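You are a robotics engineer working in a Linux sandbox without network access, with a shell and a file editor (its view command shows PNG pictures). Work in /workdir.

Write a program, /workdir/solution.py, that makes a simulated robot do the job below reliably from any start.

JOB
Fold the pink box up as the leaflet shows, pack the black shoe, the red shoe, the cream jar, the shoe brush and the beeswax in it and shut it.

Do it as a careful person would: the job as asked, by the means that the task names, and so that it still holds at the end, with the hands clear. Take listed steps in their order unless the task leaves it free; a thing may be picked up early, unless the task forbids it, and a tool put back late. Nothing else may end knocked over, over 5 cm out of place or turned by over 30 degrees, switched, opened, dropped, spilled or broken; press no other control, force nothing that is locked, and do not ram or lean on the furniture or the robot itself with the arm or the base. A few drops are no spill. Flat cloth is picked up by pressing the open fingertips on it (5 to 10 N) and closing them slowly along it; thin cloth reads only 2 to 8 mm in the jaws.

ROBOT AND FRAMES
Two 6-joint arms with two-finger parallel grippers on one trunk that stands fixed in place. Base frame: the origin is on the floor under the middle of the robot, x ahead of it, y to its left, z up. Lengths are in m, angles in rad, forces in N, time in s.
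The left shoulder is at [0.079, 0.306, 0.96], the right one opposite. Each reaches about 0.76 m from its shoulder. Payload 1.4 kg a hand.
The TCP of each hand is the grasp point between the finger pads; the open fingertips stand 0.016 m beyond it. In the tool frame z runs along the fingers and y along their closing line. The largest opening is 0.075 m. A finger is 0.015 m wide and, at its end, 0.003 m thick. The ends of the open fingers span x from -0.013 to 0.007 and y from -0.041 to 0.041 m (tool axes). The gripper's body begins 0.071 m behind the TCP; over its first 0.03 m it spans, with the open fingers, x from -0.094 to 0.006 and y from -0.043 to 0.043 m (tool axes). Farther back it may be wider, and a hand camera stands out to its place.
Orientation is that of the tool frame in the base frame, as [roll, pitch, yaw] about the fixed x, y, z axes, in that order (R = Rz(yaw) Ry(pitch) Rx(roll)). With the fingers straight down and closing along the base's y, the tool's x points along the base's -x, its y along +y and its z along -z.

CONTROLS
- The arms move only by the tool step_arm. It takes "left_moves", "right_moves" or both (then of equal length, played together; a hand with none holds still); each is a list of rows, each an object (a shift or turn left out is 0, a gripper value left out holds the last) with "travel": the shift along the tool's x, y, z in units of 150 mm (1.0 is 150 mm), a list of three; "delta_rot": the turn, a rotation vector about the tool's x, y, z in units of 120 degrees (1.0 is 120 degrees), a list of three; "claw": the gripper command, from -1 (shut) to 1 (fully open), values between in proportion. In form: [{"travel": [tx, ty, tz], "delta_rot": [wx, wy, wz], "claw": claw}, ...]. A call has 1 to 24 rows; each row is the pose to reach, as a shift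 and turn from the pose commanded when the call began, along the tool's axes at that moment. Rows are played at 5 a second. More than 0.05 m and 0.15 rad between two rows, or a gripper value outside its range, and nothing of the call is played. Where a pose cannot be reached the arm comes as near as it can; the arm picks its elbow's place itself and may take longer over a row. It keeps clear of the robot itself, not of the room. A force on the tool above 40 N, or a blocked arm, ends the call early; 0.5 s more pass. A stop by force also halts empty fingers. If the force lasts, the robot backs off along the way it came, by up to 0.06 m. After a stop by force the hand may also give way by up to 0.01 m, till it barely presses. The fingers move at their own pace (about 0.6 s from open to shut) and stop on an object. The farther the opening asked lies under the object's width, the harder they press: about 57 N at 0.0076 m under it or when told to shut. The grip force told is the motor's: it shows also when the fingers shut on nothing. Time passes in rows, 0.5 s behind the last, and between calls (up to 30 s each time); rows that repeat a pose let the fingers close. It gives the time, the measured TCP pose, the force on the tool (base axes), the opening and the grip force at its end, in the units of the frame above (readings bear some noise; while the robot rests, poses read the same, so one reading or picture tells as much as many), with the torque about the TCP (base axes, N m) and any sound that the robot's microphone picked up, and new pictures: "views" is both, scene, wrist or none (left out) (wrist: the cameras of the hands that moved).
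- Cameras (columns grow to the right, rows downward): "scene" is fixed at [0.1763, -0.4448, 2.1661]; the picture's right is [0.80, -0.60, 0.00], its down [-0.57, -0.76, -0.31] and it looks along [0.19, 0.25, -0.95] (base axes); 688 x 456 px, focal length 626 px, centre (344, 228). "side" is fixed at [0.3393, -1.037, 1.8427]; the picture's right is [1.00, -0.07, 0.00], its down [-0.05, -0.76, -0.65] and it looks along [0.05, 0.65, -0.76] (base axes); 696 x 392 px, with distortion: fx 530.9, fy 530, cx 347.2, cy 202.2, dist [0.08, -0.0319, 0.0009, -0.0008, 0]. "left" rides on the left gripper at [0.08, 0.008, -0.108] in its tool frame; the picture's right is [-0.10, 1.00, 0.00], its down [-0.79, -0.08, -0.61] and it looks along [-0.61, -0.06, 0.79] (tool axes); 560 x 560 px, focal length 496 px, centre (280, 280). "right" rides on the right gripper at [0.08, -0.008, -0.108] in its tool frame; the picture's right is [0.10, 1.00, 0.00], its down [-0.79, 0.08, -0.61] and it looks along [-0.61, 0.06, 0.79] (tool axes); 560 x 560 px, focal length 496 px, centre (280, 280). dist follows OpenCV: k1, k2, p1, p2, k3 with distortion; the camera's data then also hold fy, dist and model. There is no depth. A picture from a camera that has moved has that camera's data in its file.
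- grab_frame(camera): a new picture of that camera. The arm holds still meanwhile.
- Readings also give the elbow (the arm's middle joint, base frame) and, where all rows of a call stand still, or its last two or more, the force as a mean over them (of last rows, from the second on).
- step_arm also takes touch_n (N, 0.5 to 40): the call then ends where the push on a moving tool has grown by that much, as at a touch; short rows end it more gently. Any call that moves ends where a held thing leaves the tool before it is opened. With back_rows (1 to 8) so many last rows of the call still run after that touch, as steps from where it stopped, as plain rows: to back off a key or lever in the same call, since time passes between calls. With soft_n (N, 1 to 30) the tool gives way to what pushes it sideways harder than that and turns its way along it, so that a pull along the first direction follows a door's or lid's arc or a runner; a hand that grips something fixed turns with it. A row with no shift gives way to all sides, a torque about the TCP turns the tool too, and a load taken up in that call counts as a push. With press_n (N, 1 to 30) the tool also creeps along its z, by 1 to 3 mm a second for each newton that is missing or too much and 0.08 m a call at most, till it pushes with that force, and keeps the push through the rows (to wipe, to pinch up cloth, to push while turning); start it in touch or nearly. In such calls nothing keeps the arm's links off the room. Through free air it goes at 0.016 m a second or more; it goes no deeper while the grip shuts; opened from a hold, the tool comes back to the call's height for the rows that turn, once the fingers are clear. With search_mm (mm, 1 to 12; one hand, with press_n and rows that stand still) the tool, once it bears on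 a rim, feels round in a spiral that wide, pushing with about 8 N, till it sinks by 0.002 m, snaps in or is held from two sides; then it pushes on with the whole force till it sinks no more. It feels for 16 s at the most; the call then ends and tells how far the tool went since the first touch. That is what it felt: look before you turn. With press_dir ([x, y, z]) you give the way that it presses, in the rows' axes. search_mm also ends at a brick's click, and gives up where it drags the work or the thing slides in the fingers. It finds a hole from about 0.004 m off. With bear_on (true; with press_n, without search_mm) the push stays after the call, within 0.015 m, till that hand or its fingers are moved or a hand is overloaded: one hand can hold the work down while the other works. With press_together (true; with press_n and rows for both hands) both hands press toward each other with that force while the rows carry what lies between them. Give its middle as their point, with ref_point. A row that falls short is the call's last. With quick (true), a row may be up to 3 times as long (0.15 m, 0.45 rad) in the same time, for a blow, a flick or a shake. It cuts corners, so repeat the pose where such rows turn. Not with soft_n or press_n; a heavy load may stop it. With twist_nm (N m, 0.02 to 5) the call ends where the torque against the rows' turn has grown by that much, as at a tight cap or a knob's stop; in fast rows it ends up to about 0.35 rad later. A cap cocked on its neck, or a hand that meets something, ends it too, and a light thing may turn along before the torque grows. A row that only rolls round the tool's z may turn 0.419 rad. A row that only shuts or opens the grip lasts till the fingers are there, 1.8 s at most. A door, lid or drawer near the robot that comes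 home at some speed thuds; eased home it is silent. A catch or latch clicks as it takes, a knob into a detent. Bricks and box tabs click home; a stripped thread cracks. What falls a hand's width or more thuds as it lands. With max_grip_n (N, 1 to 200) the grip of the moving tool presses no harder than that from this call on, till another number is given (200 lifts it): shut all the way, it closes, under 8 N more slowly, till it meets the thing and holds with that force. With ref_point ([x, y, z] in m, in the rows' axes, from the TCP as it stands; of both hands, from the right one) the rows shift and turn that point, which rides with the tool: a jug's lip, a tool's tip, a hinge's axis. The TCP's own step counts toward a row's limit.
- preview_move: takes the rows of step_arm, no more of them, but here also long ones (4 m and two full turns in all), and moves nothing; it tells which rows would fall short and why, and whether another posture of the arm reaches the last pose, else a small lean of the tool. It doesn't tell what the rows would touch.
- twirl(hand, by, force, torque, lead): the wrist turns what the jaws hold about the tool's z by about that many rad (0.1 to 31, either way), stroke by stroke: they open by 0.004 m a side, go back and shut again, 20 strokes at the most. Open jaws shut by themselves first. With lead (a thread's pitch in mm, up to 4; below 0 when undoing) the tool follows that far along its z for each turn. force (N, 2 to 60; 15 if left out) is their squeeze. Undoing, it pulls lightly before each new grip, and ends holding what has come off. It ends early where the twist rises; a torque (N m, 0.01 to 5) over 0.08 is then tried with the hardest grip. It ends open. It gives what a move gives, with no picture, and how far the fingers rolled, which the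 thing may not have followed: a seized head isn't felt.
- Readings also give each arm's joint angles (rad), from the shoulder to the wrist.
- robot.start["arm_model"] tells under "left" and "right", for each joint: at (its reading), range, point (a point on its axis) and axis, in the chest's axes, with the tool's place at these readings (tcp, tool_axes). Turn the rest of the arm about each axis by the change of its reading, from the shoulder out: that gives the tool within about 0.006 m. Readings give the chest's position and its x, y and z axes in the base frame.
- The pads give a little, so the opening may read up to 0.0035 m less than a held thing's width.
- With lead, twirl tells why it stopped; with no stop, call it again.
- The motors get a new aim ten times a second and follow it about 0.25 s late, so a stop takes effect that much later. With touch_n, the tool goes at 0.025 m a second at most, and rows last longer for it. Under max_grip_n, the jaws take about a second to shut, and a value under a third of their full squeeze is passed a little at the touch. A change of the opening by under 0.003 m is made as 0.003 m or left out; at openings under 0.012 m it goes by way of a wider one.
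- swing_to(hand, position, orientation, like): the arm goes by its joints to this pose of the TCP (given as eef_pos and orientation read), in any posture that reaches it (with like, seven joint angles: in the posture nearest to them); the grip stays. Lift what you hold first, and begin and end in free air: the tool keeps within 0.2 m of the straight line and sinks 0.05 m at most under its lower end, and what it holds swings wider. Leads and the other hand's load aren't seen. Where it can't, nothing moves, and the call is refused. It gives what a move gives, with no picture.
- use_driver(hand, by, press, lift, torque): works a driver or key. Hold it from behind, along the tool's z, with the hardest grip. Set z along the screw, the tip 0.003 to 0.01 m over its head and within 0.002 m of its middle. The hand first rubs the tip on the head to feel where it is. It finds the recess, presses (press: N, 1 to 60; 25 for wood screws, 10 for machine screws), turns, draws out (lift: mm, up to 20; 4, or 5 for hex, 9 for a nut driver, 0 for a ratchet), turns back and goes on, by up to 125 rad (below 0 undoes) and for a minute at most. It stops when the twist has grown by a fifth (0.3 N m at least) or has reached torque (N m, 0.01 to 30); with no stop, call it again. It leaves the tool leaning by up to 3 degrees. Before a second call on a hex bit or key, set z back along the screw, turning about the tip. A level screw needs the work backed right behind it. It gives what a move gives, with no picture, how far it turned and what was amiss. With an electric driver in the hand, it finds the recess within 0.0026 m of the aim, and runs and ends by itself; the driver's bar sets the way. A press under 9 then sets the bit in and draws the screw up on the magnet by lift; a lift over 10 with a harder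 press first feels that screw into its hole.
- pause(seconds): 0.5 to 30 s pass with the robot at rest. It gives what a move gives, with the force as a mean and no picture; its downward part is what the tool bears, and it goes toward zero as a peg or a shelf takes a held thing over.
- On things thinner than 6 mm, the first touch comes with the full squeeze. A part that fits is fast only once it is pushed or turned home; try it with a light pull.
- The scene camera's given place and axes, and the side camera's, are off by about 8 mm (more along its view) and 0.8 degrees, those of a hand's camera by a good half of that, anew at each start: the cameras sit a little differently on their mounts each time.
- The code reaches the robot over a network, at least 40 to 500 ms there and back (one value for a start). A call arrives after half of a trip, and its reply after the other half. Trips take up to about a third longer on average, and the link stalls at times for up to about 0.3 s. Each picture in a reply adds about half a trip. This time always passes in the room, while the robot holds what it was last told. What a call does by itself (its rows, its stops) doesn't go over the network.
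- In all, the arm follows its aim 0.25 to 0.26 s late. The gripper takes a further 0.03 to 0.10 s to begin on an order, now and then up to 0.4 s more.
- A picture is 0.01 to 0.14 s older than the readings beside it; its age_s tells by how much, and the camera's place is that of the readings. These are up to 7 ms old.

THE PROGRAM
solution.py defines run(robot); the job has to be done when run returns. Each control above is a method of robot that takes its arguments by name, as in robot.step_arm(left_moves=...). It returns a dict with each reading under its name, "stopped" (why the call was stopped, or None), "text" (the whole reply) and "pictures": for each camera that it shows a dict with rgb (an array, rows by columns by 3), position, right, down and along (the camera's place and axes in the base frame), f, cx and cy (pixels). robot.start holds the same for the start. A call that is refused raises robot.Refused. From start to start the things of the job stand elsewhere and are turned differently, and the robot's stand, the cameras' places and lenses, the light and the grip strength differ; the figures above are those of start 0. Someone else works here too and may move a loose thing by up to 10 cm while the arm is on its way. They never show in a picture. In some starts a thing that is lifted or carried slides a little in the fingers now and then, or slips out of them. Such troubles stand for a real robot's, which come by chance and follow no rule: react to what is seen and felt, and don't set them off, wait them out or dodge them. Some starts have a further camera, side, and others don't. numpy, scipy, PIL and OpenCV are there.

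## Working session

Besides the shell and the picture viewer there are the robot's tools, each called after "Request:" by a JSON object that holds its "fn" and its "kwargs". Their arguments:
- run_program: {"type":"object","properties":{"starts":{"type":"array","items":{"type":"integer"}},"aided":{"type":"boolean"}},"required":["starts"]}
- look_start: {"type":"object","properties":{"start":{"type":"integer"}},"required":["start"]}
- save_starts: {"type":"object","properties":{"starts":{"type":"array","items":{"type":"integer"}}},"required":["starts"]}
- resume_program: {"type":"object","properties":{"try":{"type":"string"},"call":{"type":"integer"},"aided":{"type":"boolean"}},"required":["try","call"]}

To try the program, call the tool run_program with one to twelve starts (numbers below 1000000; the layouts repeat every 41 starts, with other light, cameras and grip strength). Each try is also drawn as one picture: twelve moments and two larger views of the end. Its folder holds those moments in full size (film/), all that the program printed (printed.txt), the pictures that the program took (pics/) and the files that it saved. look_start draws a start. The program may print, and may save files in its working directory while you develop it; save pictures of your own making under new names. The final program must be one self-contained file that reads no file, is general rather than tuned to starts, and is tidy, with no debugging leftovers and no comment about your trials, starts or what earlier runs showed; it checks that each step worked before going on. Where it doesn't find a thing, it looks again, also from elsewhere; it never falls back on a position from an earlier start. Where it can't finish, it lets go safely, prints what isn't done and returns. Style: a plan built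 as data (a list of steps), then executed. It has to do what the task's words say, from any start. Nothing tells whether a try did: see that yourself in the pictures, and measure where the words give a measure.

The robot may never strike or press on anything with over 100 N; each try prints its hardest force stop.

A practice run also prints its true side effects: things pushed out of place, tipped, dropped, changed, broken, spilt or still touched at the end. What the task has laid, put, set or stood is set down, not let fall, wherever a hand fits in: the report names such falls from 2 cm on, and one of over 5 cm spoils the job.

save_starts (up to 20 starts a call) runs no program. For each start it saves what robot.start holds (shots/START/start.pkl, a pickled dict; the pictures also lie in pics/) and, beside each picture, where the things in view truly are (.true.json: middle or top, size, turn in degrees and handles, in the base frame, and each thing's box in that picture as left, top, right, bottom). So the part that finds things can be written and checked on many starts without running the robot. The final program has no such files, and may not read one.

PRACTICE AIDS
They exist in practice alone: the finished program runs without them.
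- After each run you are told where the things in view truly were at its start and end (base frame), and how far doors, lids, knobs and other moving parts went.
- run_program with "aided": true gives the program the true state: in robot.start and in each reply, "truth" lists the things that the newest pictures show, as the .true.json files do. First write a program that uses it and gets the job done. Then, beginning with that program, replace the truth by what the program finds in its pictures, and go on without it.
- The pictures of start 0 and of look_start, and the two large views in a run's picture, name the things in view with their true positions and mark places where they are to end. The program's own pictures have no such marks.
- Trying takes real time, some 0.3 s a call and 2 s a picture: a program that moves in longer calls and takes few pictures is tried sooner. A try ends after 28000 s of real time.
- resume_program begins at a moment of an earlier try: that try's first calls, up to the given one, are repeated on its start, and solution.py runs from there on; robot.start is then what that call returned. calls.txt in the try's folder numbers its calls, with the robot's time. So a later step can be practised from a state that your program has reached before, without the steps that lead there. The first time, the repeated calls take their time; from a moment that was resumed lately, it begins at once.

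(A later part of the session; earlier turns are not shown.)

View /workdir/v/a.png

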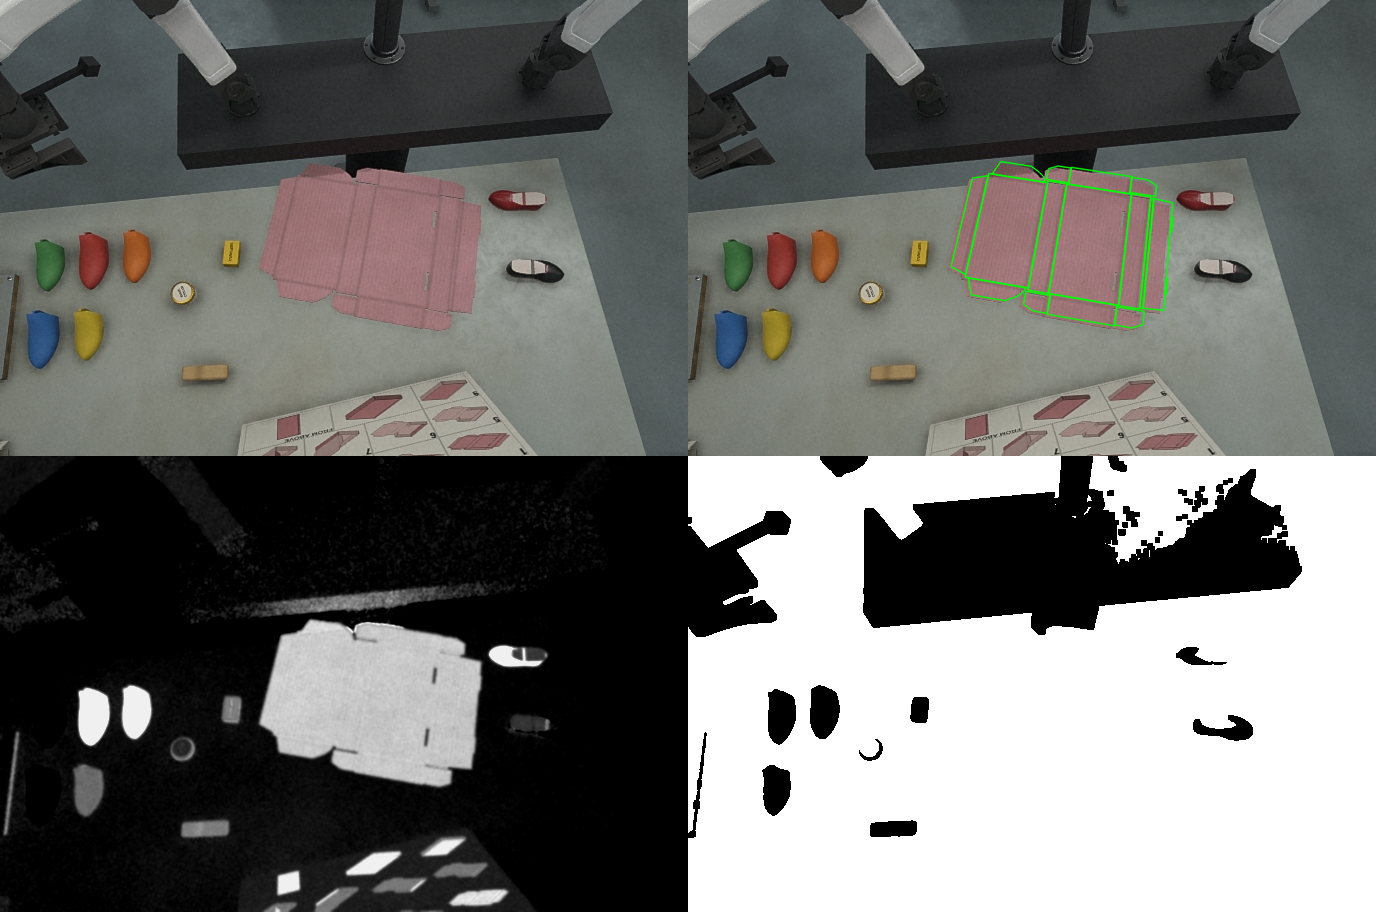

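```bash
cd /workdir && L=runs/118_start365/log.txt; n=$(grep -n "STAGE 8" $L | cut -d: -f1); tail -n +$n $L | grep -v "^    see" | cut -c1-235 | head -150
```

```text
== STAGE 8 pack the things
CHECKPOINT 0782 call 782 t1481 cpu117
== DO black shoe score 18 at [ 389.2  147.8 -179.8] Grasp l{}(0, 0, 0) c0 Grasp l{}(0, 0, 0) c4
  look black shoe 0.07 [ 12. -36. -26.] 73
Setback: the black shoe is not where it was
  survey [ 390.   147.6 -179.8] SL94 SR93 FL86 FR86 BL92 BR89 FW90 WT80 IW100 BW27 WL88 WR91 FLAP68 | 393 146 z741 yaw-180 t0 FR90 FW89 WT83 missing ['black shoe'] cre[-4  4] sho[-4  2] bee[-5  2] red[-3  4]
CHECKPOINT 0832 call 832 t1551 cpu133
== DO red shoe score 16 at [ 390.   147.6 -179.8] Grasp r{}(0, -30, 0) c3 Grasp r{}(0, -30, 0) c6
  look red shoe 0.76 [ 2. -1.  2.] 72
  843 astride miss [ 3.9 -1.   1.8] P [ 0.2 -0.4 -0.8] g75.0/0 WR87 FLAP67
  844 gripped miss [ 0.9 -1.4  0.1] P [-0.2  0.2  0.6] g40.0/17 WR87 FLAP67
  look red shoe 0.29 [ -5.   11.  200.8] 30
  850 down miss [0.2 0.7 1.8] P [-0.2 -0.1 -0.3] g40.0/17 SL90 FL90 BL89 FW89 WT83 IW96 BW30 WL87
  look red shoe 0.48 [  0.    1.  179.8] 50
  survey [ 390.3  147.5 -179.8] SL94 SR93 FL86 FR86 BL92 BR89 FW90 WT80 IW100 BW27 WL88 WR91 FLAP68 | 393 146 z741 yaw-180 t0 FR90 FW89 WT83 missing ['black shoe'] cre[-4  4] sho[-4  2] bee[-4  3] red[-5  6]
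CHECKPOINT 0904 call 904 t1654 cpu150
== DO shoe brush score 15 at [ 390.3  147.5 -179.8] Grasp r{}(0, -15, 0) c2 Grasp r{}(0, -15, 0) c5
  look shoe brush 0.88 [ 3. -1.  0.] 65
  look shoe brush 0.84 [-3.  1.  2.] 54
  918 astride miss [-0.4 -0.9  1.2] P [ 0.1 -0.1 -0.5] g56.0/0 FR90 FW89 WT83
  919 gripped miss [-2.2  0.6 -1.6] P [-0.3  0.   0.7] g25.5/17 FR90 FW89 WT83
  look shoe brush 0.79 [  8.   -3.  175.9] 44
  929 down miss [-0.3  0.7  1.4] P [-0.2 -0.1 -0.3] g25.5/17 SR89 FR90 BR89 FW89 WT83 IW96 BW30 WR87
  look shoe brush 0.89 [ -4.    1.  183.8] 58
  survey [ 390.5  147.7 -179.8] SL93 SR93 FL86 FR86 BL92 BR89 FW90 WT80 IW100 BW27 WL88 WR91 FLAP69 | 393 146 z741 yaw-180 t0 FR90 FW89 WT83 missing ['black shoe'] cre[-4  4] bee[-4  3] red[-4  6] sho[-4  2]
CHECKPOINT 0983 call 983 t1766 cpu166
== DO cream jar score 13 at [ 390.5  147.7 -179.8] Grasp r{}(0, -30, 0) c3 Grasp r{}(0, -30, 0) c6
  look cream jar 0.86 [2. 0. 4.] 64
  991 astride miss [-0.  -1.6 -0.1] P [0.  0.  0.2] g74.5/0 WL87 FLAP67
  992 gripped miss [-1.7 -1.1 -1.4] P [-0.5  0.1  0.9] g42.8/16 WL87 FLAP67
  look cream jar 0.32 [  9.   10.  171.4] 30
  1002 down miss [-0.1  2.1  3. ] P [ 0.1  0.6 -0.9] g42.6/17 SR89 FL90 FR90 BR87 FW89 WT83 IW96 BW30 WR87
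  look cream jar 0.67 [  4.    0.  173.8] 51
  survey [ 390.6  147.8 -179.9] SL93 SR93 FL86 FR86 BL92 BR88 FW90 WT80 IW100 BW27 WL88 WR91 FLAP69 | 393 146 z741 yaw-180 t0 FR90 FW89 WT83 missing ['black shoe'] bee[-4  3] red[-4  6] sho[-4  3] cre[-4  3]
CHECKPOINT 1057 call 1057 t1872 cpu181
== station [ 350.   80. -180.] 0.11
== leg [ 390.6  147.8 -179.9] [ 350.   80. -180.] 5 of 5 left
  check ['left'] True [2.6 0.2]
  1066 hold miss [-1.1  2.  -0.3] P [0.1 0.  0.1] g8.7/58 SL90 FL90 FR90 BL89 FW90 WT83 IW98 BW30 WL87
  survey [ 352.4   81.5 -180.2] SL94 SR93 FL86 FR86 BL92 BR88 FW90 WT80 IW100 BW27 WL88 WR91 FLAP69 | 356 78 z741 yaw180 t0  missing ['black shoe'] bee[-4  3] red[-6  8] sho[-6  5] cre[-7  4]
== DO beeswax score 8 at [ 352.4   81.5 -180.2] Grasp r{}(0, 0, 0) c0 Grasp r{}(0, 0, 0) c4
  look beeswax 0.89 [ 1. -1.  0.] 67
  look beeswax 0.90 [ 0.  0. -2.] 65
  1127 astride miss [-0.2 -0.3  0. ] P [-0.1  0.3  0.3] g59.6/0 WL87 WR87 FLAP67
  1128 gripped miss [-2.   0.  -1.1] P [0.  1.  2.3] g29.4/17 WL87 WR87 FLAP67
  look beeswax 0.88 [  1.    2.  175.9] 58
  1138 down miss [1.  2.1 4. ] P [-0.   0.1 -1.3] g29.4/18 SL89 SR89 FL90 FR90 BR87 FW89 WT82 IW97 BW31
  look beeswax 0.92 [  3.    0.  184.2] 68
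  survey [353.   81.5 179.8] SL94 SR93 FL86 FR86 BL92 BR88 FW90 WT80 IW100 BW27 WL88 WR91 FLAP69 | 356 78 z741 yaw180 t0  missing ['black shoe'] red[-5  8] sho[-5  5] cre[0 5] bee[-3  4]
CHECKPOINT 1189 call 1189 t2059 cpu212
Setback: there is no place for the box at which the arms can go on
  survey [353.1  81.4 179.8] SL93 SR93 FL86 FR86 BL92 BR88 FW90 WT80 IW100 BW27 WL88 WR91 FLAP69 | 356 78 z741 yaw180 t0  missing ['black shoe'] red[-5  8] sho[-5  5] cre[0 5] bee[-3  3]
CHECKPOINT 1233 call 1233 t2117 cpu227
Setback: there is no place for the box at which the arms can go on
  survey [353.2  81.4 179.9] SL93 SR93 FL86 FR86 BL92 BR88 FW90 WT80 IW100 BW28 WL88 WR90 FLAP69 | 356 78 z741 yaw180 t0  missing ['black shoe'] red[-5  8] sho[-5  5] cre[0 5] bee[-3  3]
CHECKPOINT 1278 call 1278 t2177 cpu241
Setback: there is no place for the box at which the arms can go on
  survey [353.2  81.5 179.8] SL93 SR93 FL86 FR86 BL92 BR88 FW90 WT80 IW100 BW28 WL88 WR90 FLAP69 | 356 78 z741 yaw180 t0  missing ['black shoe'] red[-5  8] sho[-5  5] cre[0 5] bee[-3  4]
CHECKPOINT 1322 call 1322 t2235 cpu255
Setback: there is no place for the box at which the arms can go on
  survey [353.3  81.6 179.9] SL93 SR93 FL86 FR86 BL92 BR88 FW90 WT80 IW100 BW28 WL88 WR90 FLAP70 | 356 78 z741 yaw180 t0  missing ['black shoe'] red[-5  8] sho[-5  5] cre[0 5] bee[-3  4]
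CHECKPOINT 1367 call 1367 t2295 cpu270
Setback: there is no place for the box at which the arms can go on
  survey [353.5  81.3 179.9] SL93 SR93 FL86 FR86 BL92 BR88 FW90 WT80 IW100 BW28 WL88 WR90 FLAP70 | 356 78 z741 yaw180 t0  missing ['black shoe'] red[-5  8] sho[-5  4] cre[1 4] bee[-2  3]
CHECKPOINT 1411 call 1411 t2354 cpu285
Setback: there is no place for the box at which the arms can go on
  survey [353.3  81.4 179.8] SL93 SR93 FL86 FR86 BL92 BR88 FW90 WT80 IW100 BW28 WL88 WR90 FLAP70 | 356 78 z741 yaw180 t0  missing ['black shoe'] red[-5  8] sho[-5  5] cre[0 5] bee[-3  4]
CHECKPOINT 1459 call 1459 t2417 cpu300
Setback: there is no place for the box at which the arms can go on
  survey [353.3  81.4 179.9] SL93 SR93 FL86 FR86 BL92 BR88 FW90 WT80 IW100 BW28 WL88 WR90 FLAP70 | 356 78 z741 yaw180 t0  missing ['black shoe'] red[-5  8] sho[-5  5] cre[0 5] bee[-3  3]
CHECKPOINT 1505 call 1505 t2479 cpu315
Setback: there is no place for the box at which the arms can go on
  survey [353.3  81.5 179.9] SL93 SR93 FL86 FR86 BL92 BR88 FW90 WT80 IW100 BW28 WL88 WR90 FLAP70 | 356 78 z741 yaw180 t0  missing ['black shoe'] red[-5  8] sho[-5  5] cre[0 5] bee[-3  4]
CHECKPOINT 1551 call 1551 t2541 cpu331
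Setback: there is no place for the box at which the arms can go on
  survey [353.4  81.3 179.9] SL93 SR93 FL86 FR86 BL92 BR88 FW90 WT80 IW100 BW28 WL88 WR90 FLAP70 | 356 78 z741 yaw180 t0  missing ['black shoe'] red[-5  8] sho[-5  4] cre[0 4] bee[-3  3]
CHECKPOINT 1598 call 1598 t2604 cpu346
Setback: there is no place for the box at which the arms can go on
  survey [353.5  81.3 179.9] SL93 SR93 FL86 FR86 BL92 BR88 FW90 WT80 IW100 BW28 WL88 WR90 FLAP70 | 356 78 z741 yaw180 t0  missing ['black shoe'] red[-5  8] sho[-5  4] cre[1 4] bee[-2  3]
CHECKPOINT 1643 call 1643 t2665 cpu363
Setback: there is no place for the box at which the arms can go on
  survey [353.5  81.3 179.8] SL93 SR93 FL86 FR86 BL92 BR88 FW90 WT80 IW100 BW28 WL88 WR90 FLAP71 | 356 78 z741 yaw180 t0  missing ['black shoe'] red[-5  8] sho[-5  4] cre[1 4] bee[-2  3]
CHECKPOINT 1686 call 1686 t2724 cpu379
Setback: there is no place for the box at which the arms can go on
  survey [353.5  81.4 179.9] SL93 SR93 FL86 FR86 BL92 BR88 FW90 WT80 IW100 BW28 WL88 WR90 FLAP71 | 356 78 z741 yaw180 t0  missing ['black shoe'] red[-5  8] sho[-5  5] cre[1 4] bee[-2  3]
Not done: pack the things; shut the lid
```

```bash
cd /workdir && grep -n "def search_box" -A34 src/d_see.py; cat > t_tmp.py <<'EOF'
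exec(open('vdev.py').read())
f=sorted(glob.glob('runs/118_start360/view_*.pkl'))[0]; v,W,d=saved_view(f)
print(W.state[:3])
for reach,turn,grain in ((40,16,6),(140,56,10),(260,180,16)):
    s1=W.search_box(v,reach,turn,W.state,grain); s=W.search_box(v,16,6,s1,grain=4)
    t=copy.deepcopy(W); t.set_box(W.box(s),20,8); t.search_angles(v); print(s1[:3],s[:3],t.see_box(v,least=.45),t.state[:3])
t=copy.deepcopy(W); t.set_box(box_at(353,-15,163),20,8); print(t.see_box(v,least=.45),t.state[:3])
EOF
python3 t_tmp.py
```

```text
271:    def search_box(self, view, shift_by, turn_by, start=None, grain=8.0):
272-        """The state with the box at the place, within the given ranges, where its outline suits the picture best."""
273-        state = (self.state if start is None else start).copy()
274-        poses, box = self.panels(state), self.box(state)
275-        camera = self.camera(view, state)
276-        wide = View.__new__(View)
277-        wide.focal, wide.centre, wide.pink = 300.0, np.array([450.0, 450.0]), np.zeros((900, 900))
278-        wide.camera, wide.mount, wide.joints = view.camera, view.mount, getattr(view, "joints", None)
279-        rims, spots, normals = self._outline(wide, state, 8)
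280-        points = np.concatenate([apply(poses[name], rim) for name, rim in rims.items()])
281-        outward = np.c_[normals, np.zeros(len(normals))] @ camera[:3, :3].T
282-        points, outward = points[::3], outward[::3]
283-        probes = apply(inverse(box), np.concatenate([points + outward * grain * k for k in (-0.7, -2, 0.7, 2)]))
284-        signs = np.repeat([1, 1, -1, -1], len(points))
285-        steps = np.arange(-(shift_by // grain), shift_by // grain + 1) * grain
286-        shifts = np.array([(x, y, 0) for x in steps for y in steps])
287-        to_camera, best = inverse(camera), (-np.inf, None)
288-        for turn in np.arange(-(turn_by // (grain / 2)), turn_by // (grain / 2) + 1) * grain / 2:
289-            seen = apply(to_camera @ box @ rz(turn), probes) + (shifts @ to_camera[:3, :3].T)[:, None]
290-            scores = sample(view.card_votes, view.pixels(seen), order=0) @ signs
291-            if scores.max() > best[0]:
292-                best = scores.max(), (*shifts[scores.argmax(), :2], turn)
293-        state[self.BOX] += best[1]
294-        return state
295-
296-
[400.   0.   0.]
[364.  -6. -15.] [360. -14. -17.] 0.34797297297297297 [360. -14. -17.]
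[ 330. -130.  -15.] [ 334. -130.  -17.] 0.4179566563467492 [ 334. -130.  -17.]
[ 336. -128.  -16.] [ 328. -128.  -16.] 0.33226837060702874 [ 328. -128.  -16.]
0.9839743589743589 [356.  -16.7 162.6]
```

```bash
cd /workdir && L=runs/118_start365/log.txt; n=$(grep -n "STAGE 8" $L | cut -d: -f1); head -n $n $L | grep -E "^==|Setback|!!|look|survey" | sed -E 's/ (SL|SR|FL|FR|BL|BR|FW|WT|IW|WL|WR|FLAP)-?[0-9]+//g' | grep -vE "== (leg|station)" | cut -c1-175 | awk '!/survey/ || /bla|black/' | tail -110
```

```text
== STAGE 0 calibrate the arms
  survey [ 330.7 -148.8    7.4]  | 335 -161 z741 yaw8 t0  missing [] bla[ 0 12] red[-4 11] cre[-5 10] sho[-6  9] bee[-6 10]
  survey [ 335.8 -154.1    7.5]  | 335 -161 z741 yaw8 t0  missing [] bla[4 6] red[0 5] cre[1 5] sho[1 4] bee[0 5]
  survey [ 335.6 -154.1    7.5]  | 335 -161 z741 yaw8 t0  missing [] bla[4 6] red[0 5] cre[1 5] sho[0 4] bee[0 5]
  survey [ 329.7 -156.7    7.4]  | 335 -161 z741 yaw8 t0  missing [] bla[-1  4] red[-5  3] cre[-5  2] sho[-6  1] bee[-7  2]
== STAGE 1 bring the things within reach
== draw red shoe Drag left c17 [185. 176.  98.] -16.744160953792676
  survey [ 329.7 -156.5    7.5]  | 335 -161 z741 yaw8 t0  missing [] bla[-1  4] red[-4  2] cre[-5  2] sho[-6  1] bee[-7  2]
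== STAGE 2 fold up the sides
== aside black shoe 14 left [360. 244.  30.] [223. 471.   0.]
  look black shoe 0.61 [-4.  0. -2.] 75
  look black shoe 0.15 [-16.  36.   4.] 64
Setback: the black shoe is not where it was
  survey [ 329.8 -156.3    7.5]  | 335 -161 z741 yaw8 t0  missing [] red[-4  2] cre[-5  3] sho[-6  1] bee[-7  2] bla[-1  4]
== aside black shoe 14 left [382. 310.  30.] [223. 471.   0.]
  look black shoe 0.67 [-4.  2. -2.] 77
  look black shoe 0.62 [1. 0. 0.] 64
  look black shoe 0.60 [ 3.  -2.  -0.1] 57
  !! 105 heard: thud
  look black shoe 0.07 [-18. -36. -42.] 68
== aside red shoe 14 left [242.7 160.4  96. ] [398. 471.   0.]
  look red shoe 0.74 [-2.  1.  0.] 75
  look red shoe 0.75 [1. 0. 0.] 64
  !! 121 stopped in row 11 (left hand): the held thing left the tool; the commanded pose is now the measured one
Setback: the red shoe slipped from the jaws
  survey [ 329.8 -156.2    7.5]  | 335 -161 z741 yaw8 t0  missing ['black shoe'] cre[-5  3] sho[-6  1] bee[-6  3] bla[-4  6] red[-5  2]
== aside red shoe 14 right [291. 205. 122.] [ 348. -404.  120.]
  look red shoe 0.71 [-1. -4.  2.] 55
  look red shoe 0.51 [ -8.   13.  -16.9] 16
  look red shoe 0.50 [   3.   -3. -184.] 42
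  survey [ 329.8 -156.1    7.5]  | 335 -161 z741 yaw8 t0  missing ['black shoe'] cre[-5  3] sho[-5  2] bee[-6  3] bla[-4  6] red[-5  4]
  survey [342.8 109.3  57.7]  | 350 103 z742 yaw58 t0  missing ['black shoe'] cre[-4  4] sho[-4  3] bee[-5  3] bla[-4  6] red[-4  4]
  survey [327.5 134.2  66.5]  | 335 129 z742 yaw66 t0  missing ['black shoe'] cre[-4  4] sho[-4  3] bee[-5  3] bla[-4  6] red[-3  4]
== DO right side score 20 at [327.5 134.2  66.5] SideStroke l{sense-1, along0, pitch20} Hold r{}
  survey [328.2 133.4  66.5] | 334 128 z741 yaw66 t0 missing ['black shoe'] cre[-4  4] sho[-4  3] bee[-5  3] bla[-4  6] red[-3  4]
== DO left side score 16 at [328.2 133.4  66.5] SideStroke r{sense1, along0, pitch20} Hold l{}
  !! 241 stopped in row 6 (right hand): the arm was blocked (hand on something outside); the commanded pose is now the measured one
Setback: a move was stopped (stopped in row 6 (right hand): the arm was blocked (hand on something outside); the commanded pose is now the measured one)
  survey [328.2 131.8  66.5] | 334 128 z741 yaw66 t0 missing ['black shoe'] cre[-4  4] sho[-4  2] bee[-5  3] bla[-4  6] red[-3  4]
== DO left side score 16 at [328.2 131.8  66.5] SideStroke r{sense1, along0, pitch20} Hold l{}
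  !! 273 stopped in row 16 (right hand): the arm was blocked (hand on something outside); the commanded pose is now the measured one
Setback: a move was stopped (stopped in row 16 (right hand): the arm was blocked (hand on something outside); the commanded pose is now the measured one)
  survey [328.  132.   66.5] | 334 128 z741 yaw66 t0 missing ['black shoe'] cre[-4  4] sho[-4  2] bee[-4  3] bla[-4  6] red[-3  4]
  survey [357.7 156.1  67.8] | 363 151 z742 yaw68 t0 missing ['black shoe'] cre[-4  4] sho[-4  2] bee[-4  3] bla[-4  6] red[-3  4]
== DO left side score 21 at [357.7 156.1  67.8] SideStroke r{sense1, along0, pitch20} Hold l{}
  !! 319 stopped in row 16 (right hand): the arm was blocked (hand on something outside); the commanded pose is now the measured one
Setback: a move was stopped (stopped in row 16 (right hand): the arm was blocked (hand on something outside); the commanded pose is now the measured one)
  survey [357.4 155.3  67.9] | 363 151 z741 yaw68 t0 missing ['black shoe'] cre[-4  4] sho[-4  2] bee[-4  3] bla[-4  6] red[-3  4]
== DO left side score 21 at [357.4 155.3  67.9] SideStroke r{sense1, along0, pitch20} Hold l{}
  survey [357.4 156.5  68. ] | 364 152 z741 yaw68 t0 missing ['black shoe'] cre[-4  4] sho[-4  2] bee[-4  3] bla[-4  6] red[-3  4]
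== DO left side score 14 at [357.4 156.5  68. ] Clamp l{sense1, along0, pitch0}
  !! 382 stopped in row 2 (left hand): the held thing left the tool; the commanded pose is now the measured one
  survey [358.6 157.5  68.2] | 365 151 z742 yaw68 t0 missing ['black shoe'] cre[-3  4] sho[-3  3] bee[-4  3] bla[-4  6] red[-3  4]
== DO right side score 14 at [358.6 157.5  68.2] Clamp l{sense-1, along0, pitch0}
  survey [364. 162.  69.] | 370 156 z742 yaw69 t0 missing ['black shoe'] cre[-3  4] sho[-3  3] bee[-4  3] bla[-4  6] red[-3  4]
== STAGE 3 fold the four ears in
== DO left front ear score 22 at [364. 162.  69.] Grip r{pitch-120, sense-1} Hold l{}
  survey [364.  162.1  68.7] | 369 156 z742 yaw69 t0 missing ['black shoe'] cre[-3  4] sho[-3  3] bee[-4  3] bla[-4  6] red[-3  4]
  survey [362.4  44.3  -7.8] | 364 39 z742 yaw-8 t0  missing ['black shoe'] cre[-3  4] sho[-3  2] bee[-4  3] bla[-4  6] red[-3  4]
== DO right front ear score 17 at [362.4  44.3  -7.8] Grip r{pitch75, sense-1} Hold l{}
  survey [361.9  44.5  -7.8] | 364 39 z742 yaw-8 t0  missing ['black shoe'] cre[-3  4] sho[-3  2] bee[-4  3] bla[-4  6] red[-3  4]
== DO left back ear score 20 at [361.9  44.5  -7.8] Grip l{pitch90, sense1} Hold r{}
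  survey [361.1  45.8  -7.9] | 363 41 z742 yaw-8 t0  missing ['black shoe'] cre[-3  4] sho[-3  2] bee[-4  3] bla[-4  6] red[-3  4]
== DO right back ear score 20 at [361.1  45.8  -7.9] Grip l{pitch-60, sense1} Hold r{}
  survey [361.6  46.9  -8.1] | 364 41 z742 yaw-8 t0  missing ['black shoe'] cre[-3  4] sho[-3  2] bee[-4  3] bla[-4  6] red[-3  4]
== STAGE 4 fold the front wall up, over and into its slots
== DO front wall score 15 at [361.6  46.9  -8.1] Roll r{sense1, along0, pitch20} Hold l{}
  !! 558 stopped in row 9 (right hand): the held thing left the tool; the commanded pose is now the measured one
  !! 560 stopped in row 2 (right hand): the held thing left the tool; the commanded pose is now the measured one
  !! 562 stopped in row 2 (right hand): the held thing left the tool; the commanded pose is now the measured one
  !! 579 heard: click, click
  survey [361.7  42.4  -7.9] | 365 38 z742 yaw-8 t0  missing ['black shoe'] cre[-3  4] sho[-3  2] bee[-4  3] bla[-4  6] red[-3  4]
== STAGE 5 raise the back wall with the lid
== DO back wall score 22 at [361.7  42.4  -7.9] LidStroke l{sense-1, along0, pitch0} FrontPinch r{}
Setback: the fingers did not get under the lid
  survey [361.4  39.7  -8.2] BW2 | 365 34 z742 yaw-8 t0  missing ['black shoe'] cre[-3  4] sho[-4  2] bee[-4  3] bla[-4  6] red[-3  4]
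== DO back wall score 22 at [361.4  39.7  -8.2] LidStroke l{sense-1, along0, pitch0} FrontPinch r{}
  survey [363.4  36.   -8.4] BW41 | 368 30 z741 yaw-8 t0  missing ['black shoe'] cre[-4  4] sho[-4  2] bee[-5  3] bla[-4  6] red[-4  4]
== STAGE 6 fold the lid's wings in
  survey [430.4  66.4  82.5] BW41 | 436 63 z741 yaw82 t0  missing ['black shoe'] cre[-4  4] sho[-4  2] bee[-5  3] bla[-4  6] red[-4  4]
== DO right wing score 13 at [430.4  66.4  82.5] Grip l{pitch20, sense1} FrontPinch r{}
  survey [432.2  66.6  82.2] BW33 | 438 63 z741 yaw82 t0 missing ['black shoe'] cre[-4  3] sho[-4  2] bee[-5  2] bla[-4  6] red[-3  3]
  survey [441.7 170.2 112.3] BW33 | 445 166 z741 yaw112 t0 missing ['black shoe'] cre[-4  3] sho[-4  2] bee[-5  2] bla[-4  6] red[-3  4]
== DO left wing score 13 at [441.7 170.2 112.3] Grip r{pitch-40, sense-1} FrontPinch l{}
  survey [439.8 169.7 112.1] BW29 | 443 166 z741 yaw112 t0 missing ['black shoe'] cre[-4  3] sho[-4  2] bee[-4  3] bla[-4  6] red[-3  4]
== STAGE 7 fold the lid's flap in
  survey [388.7 150.5 179.8] BW31 | 392 146 z741 yaw180 t0 missing ['black shoe'] cre[-4  4] sho[-4  2] bee[-5  2] bla[-4  6] red[-3  4]
== DO lid flap score 19 at [388.7 150.5 179.8] Grip r{pitch-30, sense-1} FrontPinch l{}
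  survey [ 389.2  147.8 -179.8] BW27 | 393 146 z741 yaw-180 t0 missing ['black shoe'] cre[-4  4] sho[-4  2] bee[-5  2] bla[-4  6] red[-3  4]
== STAGE 8 pack the things
```

```bash
cd /workdir && cat > t_tmp.py <<'EOF'
from ed import *
sub('e_start.py','''    for reach, turn, grain, enough in ((0, 0, 0, 0.8), (40, 16, 6, 0.6), (140, 56, 10, 0.6), (260, 180, 16, 0.45)):
        state = world.state
''','''    for about, reach, turn, grain, enough in ((0, 0, 0, 0, 0.8), (0, 40, 16, 6, 0.6), (0, 140, 56, 10, 0.6), (0, 260, 90, 16, 0.7),
                                              (180, 260, 90, 16, 0.45), (0, 260, 180, 10, 0.45)):
        state = world.state.copy()
        state[world.BOX] += 0, 0, about
''')
EOF
python3 t_tmp.py; cat > t_tmp.py <<'EOF'
exec(open('vdev.py').read())
import time
f=sorted(glob.glob('runs/118_start360/view_*.pkl'))[0]; v,W,d=saved_view(f)
t=time.time(); find_box(W,v); print(W.state[:3],time.time()-t)
I=[]
for f in sorted(glob.glob('runs/118_start365/view_*.pkl'))[:45]:
    v,W,d=saved_view(f)
    if v.camera=='scene' and len(I)<1 and d['call']>40:
        print(d['call'],see_table(v,W)); im=v.raw.copy(); n,l=see_table(v,W)
        for a,b in (((n,-500),(n,l)),((n,l),(700,l))):
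            px=v.pixels(apply(inverse(W.camera(v)),np.array([(*a,740),(*b,740)],float))).astype(int); cv2.line(im,tuple(px[0]),tuple(px[1]),(0,255,0),1)
        I+=[v.raw,im]
    elif v.camera=='scene': print(d['call'],see_table(v,W))
mont(I,2)
EOF
python3 t_tmp.py
```

```text
[355.9 -17.2 162.6] 1.893627405166626
3 (np.float64(135.0), np.float64(523.0))
29 (np.float64(147.0), np.float64(507.0))
30 (np.float64(147.0), np.float64(507.0))
31 (np.float64(145.0), np.float64(507.0))
57 (np.float64(139.0), np.float64(505.0))
58 (np.float64(139.0), np.float64(505.0))
72 (np.float64(139.0), np.float64(505.0))
86 (np.float64(139.0), np.float64(505.0))
130 (np.float64(139.0), np.float64(505.0))
155 (np.float64(139.0), np.float64(507.0))
173 (np.float64(177.0), np.float64(505.0))
188 (np.float64(179.0), np.float64(507.0))
223 (np.float64(179.0), np.float64(507.0))
256 (np.float64(179.0), np.float64(507.0))
```

View /workdir/v/a.png

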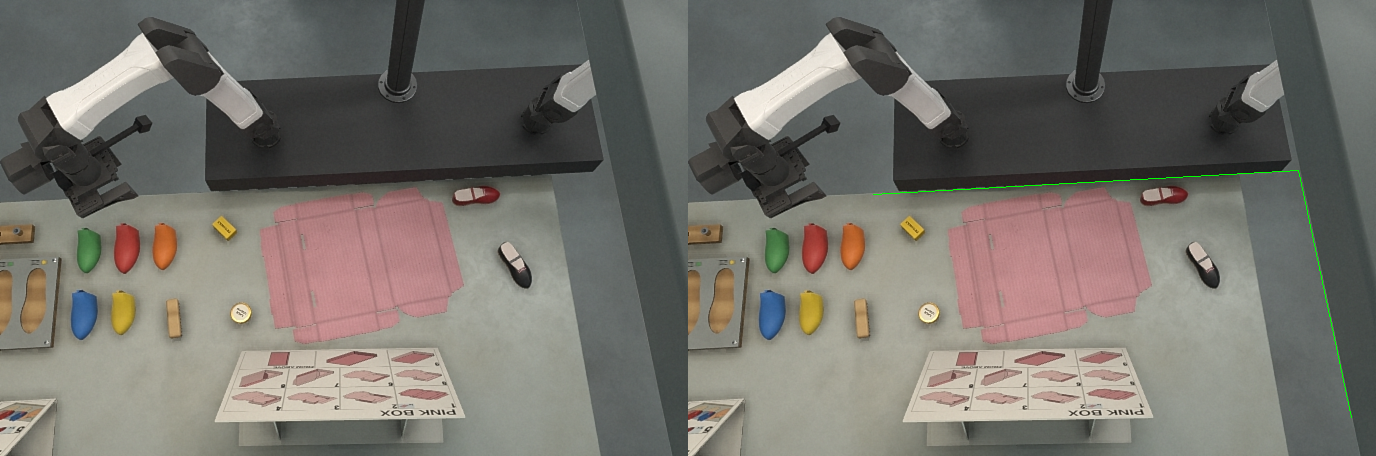

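```bash
cd /workdir && cat > t_tmp.py <<'EOF'
exec(open('vdev.py').read())
import multiprocessing as mp, re
def peaks(view,world):
    xs, ys = np.arange(130, 620, 2.0), np.arange(-500, 560, 2.0)
    redness, yellowness, brightness = np.moveaxis(from_above(view, world, view.tints, xs, ys), 2, 0)
    plain = np.where((abs(redness) < 0.08) & (yellowness < 0.06) & (brightness > 0.05), np.log(brightness + 0.01) + 3 * yellowness, np.nan)
    near,left=see_table(view,world)
    f = np.nan_to_num((plain[:, :-5] - plain[:, 5:])[xs > near + 10]).clip(-0.15, 0.15).sum(0)*(ys[2:-3] > 240); a=abs(f)
    k=np.flatnonzero((a>0.35*a.max())&(a==maximum_filter1d(a,9)))
    return near,left,[(int(ys[2:-3][i]+1),int(f[i]),round(float(np.nanmedian(plain[xs>near+10,i-6:i-1])),2)) for i in k]
def one(d):
    if isinstance(d,int):
        s,v,T,W=cal_view(d); return d%41,d,*peaks(v,W)
    log=open(d+'/log.txt').read(); m=re.findall(r'see (\d+) scene',log.split('STAGE 1')[0])
    if not m or 'STAGE 1' not in log: return None
    v,W,dd=saved_view(d+'/view_%04d.pkl'%int(m[-1])); s=int(d.split('start')[1]); return s%41,s,*peaks(v,W)
if __name__=='__main__':
    ds=[d for r in (108,109,111,112,113,114,117,118) for d in sorted(glob.glob(f'runs/{r}_*')) if os.path.exists(d+'/log.txt')]+[n for n in pickle.load(open('v/worlds.pkl','rb'))]
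    with mp.Pool(2) as P: R=sorted(r for r in P.map(one,ds) if r)
    for L in range(41):
        print(L,' | '.join('%d: %d %s'%(r[1],r[2],' '.join('%d/%d/%.1f'%p for p in r[4])) for r in R if r[0]==L))
EOF
time python3 t_tmp.py 2>&1 | grep -v Warn
```

```text
0 0: 291 355/23/-0.2 357/23/-0.2 359/23/-0.2 361/23/-0.2 | 41: 291 257/-8/-0.2 355/22/-0.2 357/22/-0.2 449/13/-0.7 465/7/-1.1 | 205: 297 359/23/-0.0 361/23/-0.0 363/23/-0.0 365/23/-0.0 367/23/-0.0 | 287: 301 361/23/0.0 363/23/0.0 365/23/0.0 367/23/0.0 | 287: 303 361/22/0.0 363/22/0.0 365/22/0.0 367/22/0.0 | 369: 303 361/22/0.1 363/22/0.1 365/22/0.1 367/22/0.1
1 1: 157 305/21/-0.0 | 42: 157 303/32/-0.3 515/12/-0.8 | 288: 159 305/22/-0.2 | 329: 165 305/32/-0.2
2 2: 237 353/24/-0.2 | 43: 235 355/28/-0.0 357/28/-0.0 359/28/-0.0 361/28/-0.0 363/28/-0.0 411/10/-0.5 | 330: 239 367/27/0.0 | 371: 237 361/27/0.1 363/27/0.1 365/27/0.1 367/27/0.1
3 3: 289 455/20/0.0 457/20/0.0 | 44: 287 249/6/0.0 453/14/0.0 | 290: 291 335/-4/-0.0 451/10/-0.0
4 4: 155 313/34/0.0 | 45: 313 305/22/-0.0 307/22/-0.0 309/22/-0.0 311/22/-0.0 313/22/-0.0 | 127: 187 307/31/-0.0 309/31/-0.0 311/31/-0.0 313/31/-0.0 | 332: 185 303/31/0.1
5 5: 195 359/30/-0.0 407/11/-0.4 539/11/-0.6 | 46: 193 359/31/-0.2 | 128: 195 353/15/-0.1 355/15/-0.1 | 333: 193 355/31/0.0
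6 6: 285 303/23/-0.0 | 47: 295 313/18/0.1 | 334: 297 301/23/0.1 303/23/0.1 305/23/0.1 307/23/0.1 309/23/0.1
7 7: 239 303/27/-0.1 305/27/-0.1 307/27/-0.1 309/27/-0.1 311/27/-0.1 | 48: 239 305/25/0.2 | 335: 249 307/26/-0.0 309/26/-0.0 311/26/-0.0 313/26/-0.0 | 335: 249 307/26/-0.0 309/26/-0.0 311/26/-0.0 313/26/-0.0
8 8: 245 413/22/0.1 | 49: 243 413/20/-0.1 | 336: 237 405/27/-0.0 407/27/-0.0
9 9: 179 323/5/0.0 353/13/0.0 421/6/-0.4 445/-6/-0.6 473/8/-0.6 | 50: 177 353/14/-0.1 417/6/-0.6 441/-7/-0.7 483/-5/-0.6 507/-10/-0.5 | 132: 183 353/29/-0.0 | 337: 171 357/31/0.0
10 10: 187 355/22/-0.1 | 51: 191 251/-6/-0.1 359/17/-0.0 | 338: 193 273/-8/-0.0 355/19/-0.0
11 11: 291 247/-8/-1.0 279/-6/-0.9 355/9/-0.1 393/-5/-0.6 | 52: 287 267/-6/-1.0 303/-4/-0.1 331/-4/-0.4 359/11/-0.1 383/-5/-0.7 | 216: 303 351/22/-0.0 353/22/-0.0 355/22/-0.0 357/22/-0.0 359/22/-0.0 | 339: 309 355/22/0.0 357/22/0.0 359/22/0.0 361/22/0.0 363/22/0.0 365/22/0.0
12 12: 175 357/32/-0.1 413/11/-0.6 | 53: 175 359/17/-0.1 | 135: 187 357/30/-0.0 | 217: 179 351/20/-0.1 | 340: 175 355/31/-0.0
13 13: 195 405/22/0.0 | 54: 195 405/22/-0.1 | 341: 183 407/31/-0.0
14 14: 193 407/20/0.0 | 55: 189 407/31/0.1 409/31/0.1 411/31/0.1 | 137: 203 401/23/0.0 | 342: 199 403/28/-0.0 405/28/-0.0
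15 15: 193 357/31/0.0 359/31/0.0 361/31/0.0 363/31/0.0 | 56: 193 357/31/-0.1 359/31/-0.1 361/31/-0.1 363/31/-0.1 | 302: 195 357/31/0.0 359/31/0.0
16 16: 191 407/24/-0.0 | 57: 189 321/12/-0.0 411/25/-0.0 | 139: 193 403/29/-0.1 | 221: 193 401/31/0.1 403/31/0.1 405/31/0.1 | 344: 195 407/30/-0.2
17 17: 191 255/27/-0.1 447/10/-0.4 | 58: 193 255/15/-0.2 337/-5/-0.6 527/6/-0.8 | 140: 191 259/30/-0.3 | 345: 187 257/30/0.1
18 18: 185 267/10/-0.1 315/-9/-0.1 461/16/-0.1 503/-9/-0.8 517/-8/-0.5 543/-9/-0.5 | 59: 191 457/31/0.0 459/31/0.0 | 264: 193 273/11/-0.1 457/31/-0.1 459/31/-0.1 461/31/-0.1 | 346: 191 269/11/-0.1 461/28/-0.1 | 346: 193 269/11/-0.1 461/28/-0.1
19 19: 245 253/-7/-0.8 293/-3/-0.7 311/-4/-0.5 363/8/-0.3 423/3/-0.8 447/3/-0.8 | 142: 239 357/27/0.1 359/27/0.1 361/27/0.1 | 347: 239 355/27/0.0 357/27/0.0 359/27/0.0 361/27/0.0 363/27/0.0 365/27/0.0
20 20: 239 313/15/-0.1 539/7/-0.7 | 143: 235 305/28/0.0 307/28/0.0 309/28/-0.0 311/28/-0.0 313/28/-0.0 | 225: 237 303/27/0.1 305/27/0.1 307/27/0.1 309/27/0.1 | 348: 241 305/27/0.1 307/27/0.1 309/27/0.1 311/27/0.1
21 21: 171 307/20/-0.1 543/-8/-0.6 | 185: 173 303/20/-0.0 | 226: 183 307/31/-0.0 309/31/-0.0 | 308: 183 307/29/0.0 | 349: 181 305/31/-0.0
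22 22: 195 253/19/-0.2 | 309: 185 255/31/-0.1 257/31/-0.1 259/31/-0.1 261/31/-0.1 | 350: 189 259/31/-0.1
23 23: 287 357/21/-0.0 | 146: 289 279/8/0.1 349/23/0.1 351/23/0.1 353/23/0.1 355/23/0.1 | 228: 287 353/24/-0.2 355/24/-0.2 357/24/-0.2 359/24/-0.2 | 269: 283 349/24/-0.0 351/24/-0.0 353/24/-0.0 355/24/-0.0 357/24/-0.0 | 351: 287 351/24/-0.0 353/24/-0.0 355/24/-0.0 357/24/-0.0 359/24/-0.0
24 24: 243 257/5/-0.0 291/-6/-0.6 363/14/0.1 | 229: 225 357/28/-0.0 359/28/-0.0 | 352: 229 359/28/-0.0 361/28/-0.0 363/28/0.0
25 25: 287 305/24/-0.0 307/24/-0.0 309/24/-0.0 311/24/-0.0 313/24/-0.0 315/24/-0.0 355/10/-0.5 | 230: 277 307/24/-0.0 309/24/-0.0 311/24/-0.0 313/24/-0.0 315/24/-0.0 317/24/-0.0 | 271: 281 305/24/0.1 307/24/0.1 309/24/0.1 311/24/0.1 313/24/0.1 315/24/0.1 | 353: 283 307/17/-0.1
26 26: 241 305/27/-0.1 307/27/-0.0 309/27/-0.1 311/27/-0.0 395/11/-0.5 513/14/-0.5 539/-15/-1.2 | 231: 243 311/27/-0.0 313/27/-0.0 315/27/-0.0 | 313: 243 311/27/0.0 313/27/0.0 315/27/0.0 | 354: 245 313/27/-0.0 315/27/-0.0 317/27/-0.0 319/27/-0.0
27 27: 241 287/-12/-0.3 407/27/-0.3 409/27/-0.3 411/27/-0.3 413/27/-0.3 | 314: 249 277/-13/-0.2 399/26/-0.1 401/26/-0.2 403/26/-0.2 405/26/-0.2 407/26/-0.2 | 314: 249 279/-13/-0.2 401/26/-0.2 403/26/-0.2 405/26/-0.2 407/26/-0.2 | 355: 255 283/-9/-0.1 401/22/-0.0
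28 28: 243 243/-11/-1.1 463/21/-0.1 | 233: 243 463/26/-0.1 | 356: 243 461/27/-0.1
29 29: 289 355/23/-0.1 357/23/-0.1 359/23/-0.1 361/23/-0.1 363/23/-0.1 379/11/-0.5 489/-12/-1.1 529/-18/-0.1 | 275: 289 359/19/0.1 | 357: 289 357/19/-0.1
30 30: 187 405/27/-0.0 | 276: 197 329/9/-0.1 411/27/-0.0 | 358: 201 409/30/-0.1 411/30/-0.1
31 31: 159 357/33/-0.1 459/-12/-0.7 | 277: 141 355/33/-0.0 | 359: 155 353/31/0.0 | 400: 167 355/30/-0.1
32 32: 187 259/-5/-0.3 271/-6/-0.3 363/14/-0.0 | 278: 191 359/31/-0.1 | 319: 187 357/31/-0.1 359/31/-0.1 361/31/-0.1
33 33: 239 413/27/0.1 | 279: 245 411/27/0.0 | 361: 243 407/21/0.0
34 34: 195 359/31/-0.1 361/31/-0.0 435/13/-0.4 | 321: 193 355/30/-0.1 | 362: 191 355/31/0.0
35 35: 187 363/20/-0.1 | 281: 199 361/30/-0.1 363/30/-0.1 | 363: 199 361/30/-0.1
36 36: 187 363/20/-0.0 | 282: 191 355/28/-0.0 | 364: 195 353/27/0.0
37 37: 181 267/9/-0.0 287/-4/-0.3 363/3/-0.0 | 201: 163 357/33/-0.1 359/33/-0.1 361/33/-0.1 | 242: 147 273/-6/-0.3 359/13/-0.3 | 324: 165 271/-6/-0.1 353/16/-0.1 | 324: 165 271/-6/-0.1 353/16/-0.1 | 365: 139 361/33/0.0 505/35/-0.4 507/35/-0.4 509/35/-0.4 511/35/-0.4
38 38: 289 309/20/-0.1 435/8/-0.5 457/7/-0.5 479/7/-0.5 | 325: 297 251/5/-0.1 311/11/-0.1 | 325: 297 251/5/-0.1 311/11/-0.1 | 325: 297 251/5/-0.1 311/11/-0.1 | 366: 299 305/19/0.0 309/19/0.0
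39 39: 185 287/9/-0.0 353/22/-0.1 | 285: 191 361/26/-0.1 | 367: 203 357/27/0.1
40 40: 295 261/10/-0.9 275/-16/-1.2 327/-12/-0.7 505/18/0.2 | 286: 301 309/8/0.1 507/20/0.1 | 368: 301 307/9/0.0 505/23/0.0 507/23/0.0 509/23/0.0 511/23/0.0
real	0m5.468s
user	0m9.055s
sys	0m0.879s
```

```bash
cd /workdir && cat > t_tmp.py <<'EOF'
from ed import *
sub('d_things.py','''    """The x of the table's near edge and the y of its left one."""''','''    """The x of the table's near edge and the y of its left one. Lines on the floor lie beyond them."""''')
sub('d_things.py','''    return near, ys[2:-3][np.argmax(abs(falls) * (ys[2:-3] > 240))] + 1
''','''    steps = np.maximum(falls, -0.6 * falls) * (ys[2:-3] > 240)
    return near, ys[2:-3][(steps >= 0.62 * steps.max()) & (steps == maximum_filter1d(steps, 9))].min() + 1
''')
EOF
python3 t_tmp.py; cat > t_tmp.py <<'EOF'
exec(open('vdev.py').read())
import multiprocessing as mp, re, time
def one(d):
    log=open(d+'/log.txt').read(); m=re.findall(r'see (\d+) scene',log.split('STAGE 1')[0]); s=int(d.split('start')[1])
    v,W,dd=saved_view(sorted(glob.glob(d+'/view_*.pkl'))[0]); t=time.time(); b=dd['truth']['pink box']
    try: find_box(W,v); err=apart(W.box(),box_at(*(np.array(b['centre'][:2])*1000),b['yaw'])); sc=W.see_box(v)
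    except Stuck: err,sc=(999,999),0
    t=time.time()-t
    if 'STAGE 1' in log: v,W,dd=saved_view(d+'/view_%04d.pkl'%int(m[-1]))
    return s%41,s,round(float(err[0])),round(float(err[1])),round(sc,2),round(t,1),int(see_table(v,W)[1]),round(float(see_leaflet(v,W)[1]),2)
if __name__=='__main__':
    ds=[d for r in (111,112,113,114,117,118) for d in sorted(glob.glob(f'runs/{r}_*')) if os.path.exists(d+'/log.txt')]
    with mp.Pool(2) as P: R=sorted(P.map(one,ds,2))
    A=np.array(R); print(len(R),'max err',A[:,2].max(),A[:,3].max(),'min score',np.sort(A[:,4])[:4],'time',A[:,5].max(),'leaflet',np.sort(A[:,7])[:5].tolist())
    print(' '.join('%d:%d'%(r[0],r[6]) for r in R))
EOF
time python3 t_tmp.py 2>&1 | grep -v Warn; ./sb.sh 118 365 "blocked" 5 0 | grep -v "^ *see" | cut -c1-150 | head -40
```

```text
72 max err 23.0 2.0 min score [0.9 0.9 0.9 0.9] time 2.4 leaflet [0.97, 0.97, 0.98, 0.98, 0.98]
0:361 0:361 0:361 1:305 1:305 2:367 2:361 3:451 4:303 5:355 6:301 7:307 7:307 8:405 9:357 10:355 11:355 12:355 13:407 14:403 15:357 16:407 17:257 18:457 18:461 18:461 19:355 20:305 21:307 21:305 22:255 22:259 23:349 23:351 24:359 25:305 25:307 26:311 26:313 27:399 27:401 27:401 28:461 29:359 29:357 30:411 30:409 31:355 31:353 31:355 32:359 32:357 32:359 33:411 33:407 34:355 34:355 35:361 35:361 36:355 36:353 37:353 37:353 37:361 38:311 38:311 38:311 38:305 39:361 39:357 40:507 40:505
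== DO left side score 16 at [328.2 133.4 66.5] SideStroke r{sense1, along0, pitch20} Hold l{}
 check ['left', 'right'] True [2.5 0. ]
 230 hold miss [-0.2 -0.4 -0.7] P [ -0.9 -2.6 -22.3] g75.0/0 SR37
 check ['right', 'left'] True [1.1 0. ]
 240 anch tip [41.7 -1.2] P [-10.9 -0.2 -1.6] g75.0/1 SR37
 !! 241 stopped in row 6 (right hand): the arm was blocked (hand on something outside); the commanded pose is now the measured one
real	0m56.357s
user	1m38.763s
sys	0m8.306s
```

```bash
cd /workdir && (timeout 200 python3 dryrun.py 37 2>&1 | tail -5); python3 final.py; python3 -m py_compile solution.py && head -40 solution.py && tail -32 solution.py; grep -n "print(" solution.py; rm -rf old/src22; cp -r src old/src22; cp solution.py old/final_a.py
```

```text
37 The box is folded, packed and shut. | calls 467 cpu 27 legs 8 aside 2 setbacks 0 long 0 scores 22 20 14 14 22 19 19 16 13 22 13 13 20 22 17 15 20 13 18
unused ['_', 'run', 'title']
undefined []
unread attrs []
2861 lines; longest [138, 139, 139, 139, 140] over 140: 0
"""Fold the pink box from its flat blank, pack five things into it and shut it.

Lengths are in mm and poses are 4x4 matrices. Angles are in degrees, but for joint angles (rad).
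The geometry works on whole arrays of poses at once.
"""
import contextlib
import copy
import functools
import itertools
import re

import cv2
import numpy as np
from scipy.ndimage import map_coordinates, maximum_filter1d
from scipy.spatial import cKDTree
from scipy.spatial.transform import Rotation

HANDS = ("left", "right")
OTHER = {"left": "right", "right": "left"}
SIDE = {"left": 1, "right": -1}
TABLE = 740.0
ENDS = ("left", "right")
NOTHING = np.zeros((0, 3))
THINGS = {"black shoe": (112, 45, 30), "red shoe": (112, 45, 30), "cream jar": (44, 44, 30),
          "shoe brush": (85, 26, 26), "beeswax": (50, 30, 22)}
ROUNDNESS = {"black shoe": 2.5, "red shoe": 2.5, "cream jar": 2}       # the norm in which an outline is a circle


class Stuck(Exception):
    """A step cannot be finished."""


def expect(condition, trouble):
    if not condition:
        raise Stuck(trouble)


# ---------------------------------------------------------------- poses

def sin(degrees):
    ("fold the lid's wings in", easiest_first, [Crease(f"{end} wing", wing_ways, turn_flap, 75) for end in ENDS]),
    ("fold the lid's flap in", easiest_first, [Crease("lid flap", flap_ways, turn_flap, 45)]),
    ("pack the things", easiest_first, [Pack(name) for name in THINGS]),
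    ("shut the lid", easiest_first, [Fold("lid", shut_ways, shut_lid, 80, along=["back wall"])]),
]


def finish(cell, advance, steps):
    """Work at a stage till all its steps are seen to be done, or patience runs out. Tells which."""
    cell.setbacks, troubles = [], (Stuck, cell.robot.Refused)
    for _ in range(len(steps) + PATIENCE):
        if all(step.done(cell) for step in steps):
            break
        try:
            advance(cell, [step for step in steps if not step.done(cell)])
        except troubles as trouble:
            print("Setback:", trouble)
            cell.setbacks.append(cell.station)
            withdraw(cell)
            with contextlib.suppress(*troubles):
                survey(cell)
    return all(step.done(cell) for step in steps)


def run(robot):
    cell = Cell(robot)
    for index, (title, advance, steps) in enumerate(PLAN):
        if not finish(cell, advance, steps):
            withdraw(cell)
            print("Not done:", "; ".join(stage[0] for stage in PLAN[index:]))
            return
    print("The box is folded, packed and shut.")
2845:            print("Setback:", trouble)
2858:            print("Not done:", "; ".join(stage[0] for stage in PLAN[index:]))
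2860:    print("The box is folded, packed and shut.")
```

```bash
cd /workdir && python3 - <<'EOF'
s=open('final.py').read()
s=s.replace("out = sys.argv[1]","text = text.replace('(title, advance, steps) in', '(_, advance, steps) in')\nout = sys.argv[1]",1)
open('final.py','w').write(s)
EOF
python3 final.py && python3 -m py_compile solution.py && cp solution.py old/final_a.py && tail -9 solution.py
```

```text
unused ['_', 'run']
undefined []
unread attrs []
2861 lines; longest [138, 139, 139, 139, 140] over 140: 0

def run(robot):
    cell = Cell(robot)
    for index, (_, advance, steps) in enumerate(PLAN):
        if not finish(cell, advance, steps):
            withdraw(cell)
            print("Not done:", "; ".join(stage[0] for stage in PLAN[index:]))
            return
    print("The box is folded, packed and shut.")
```

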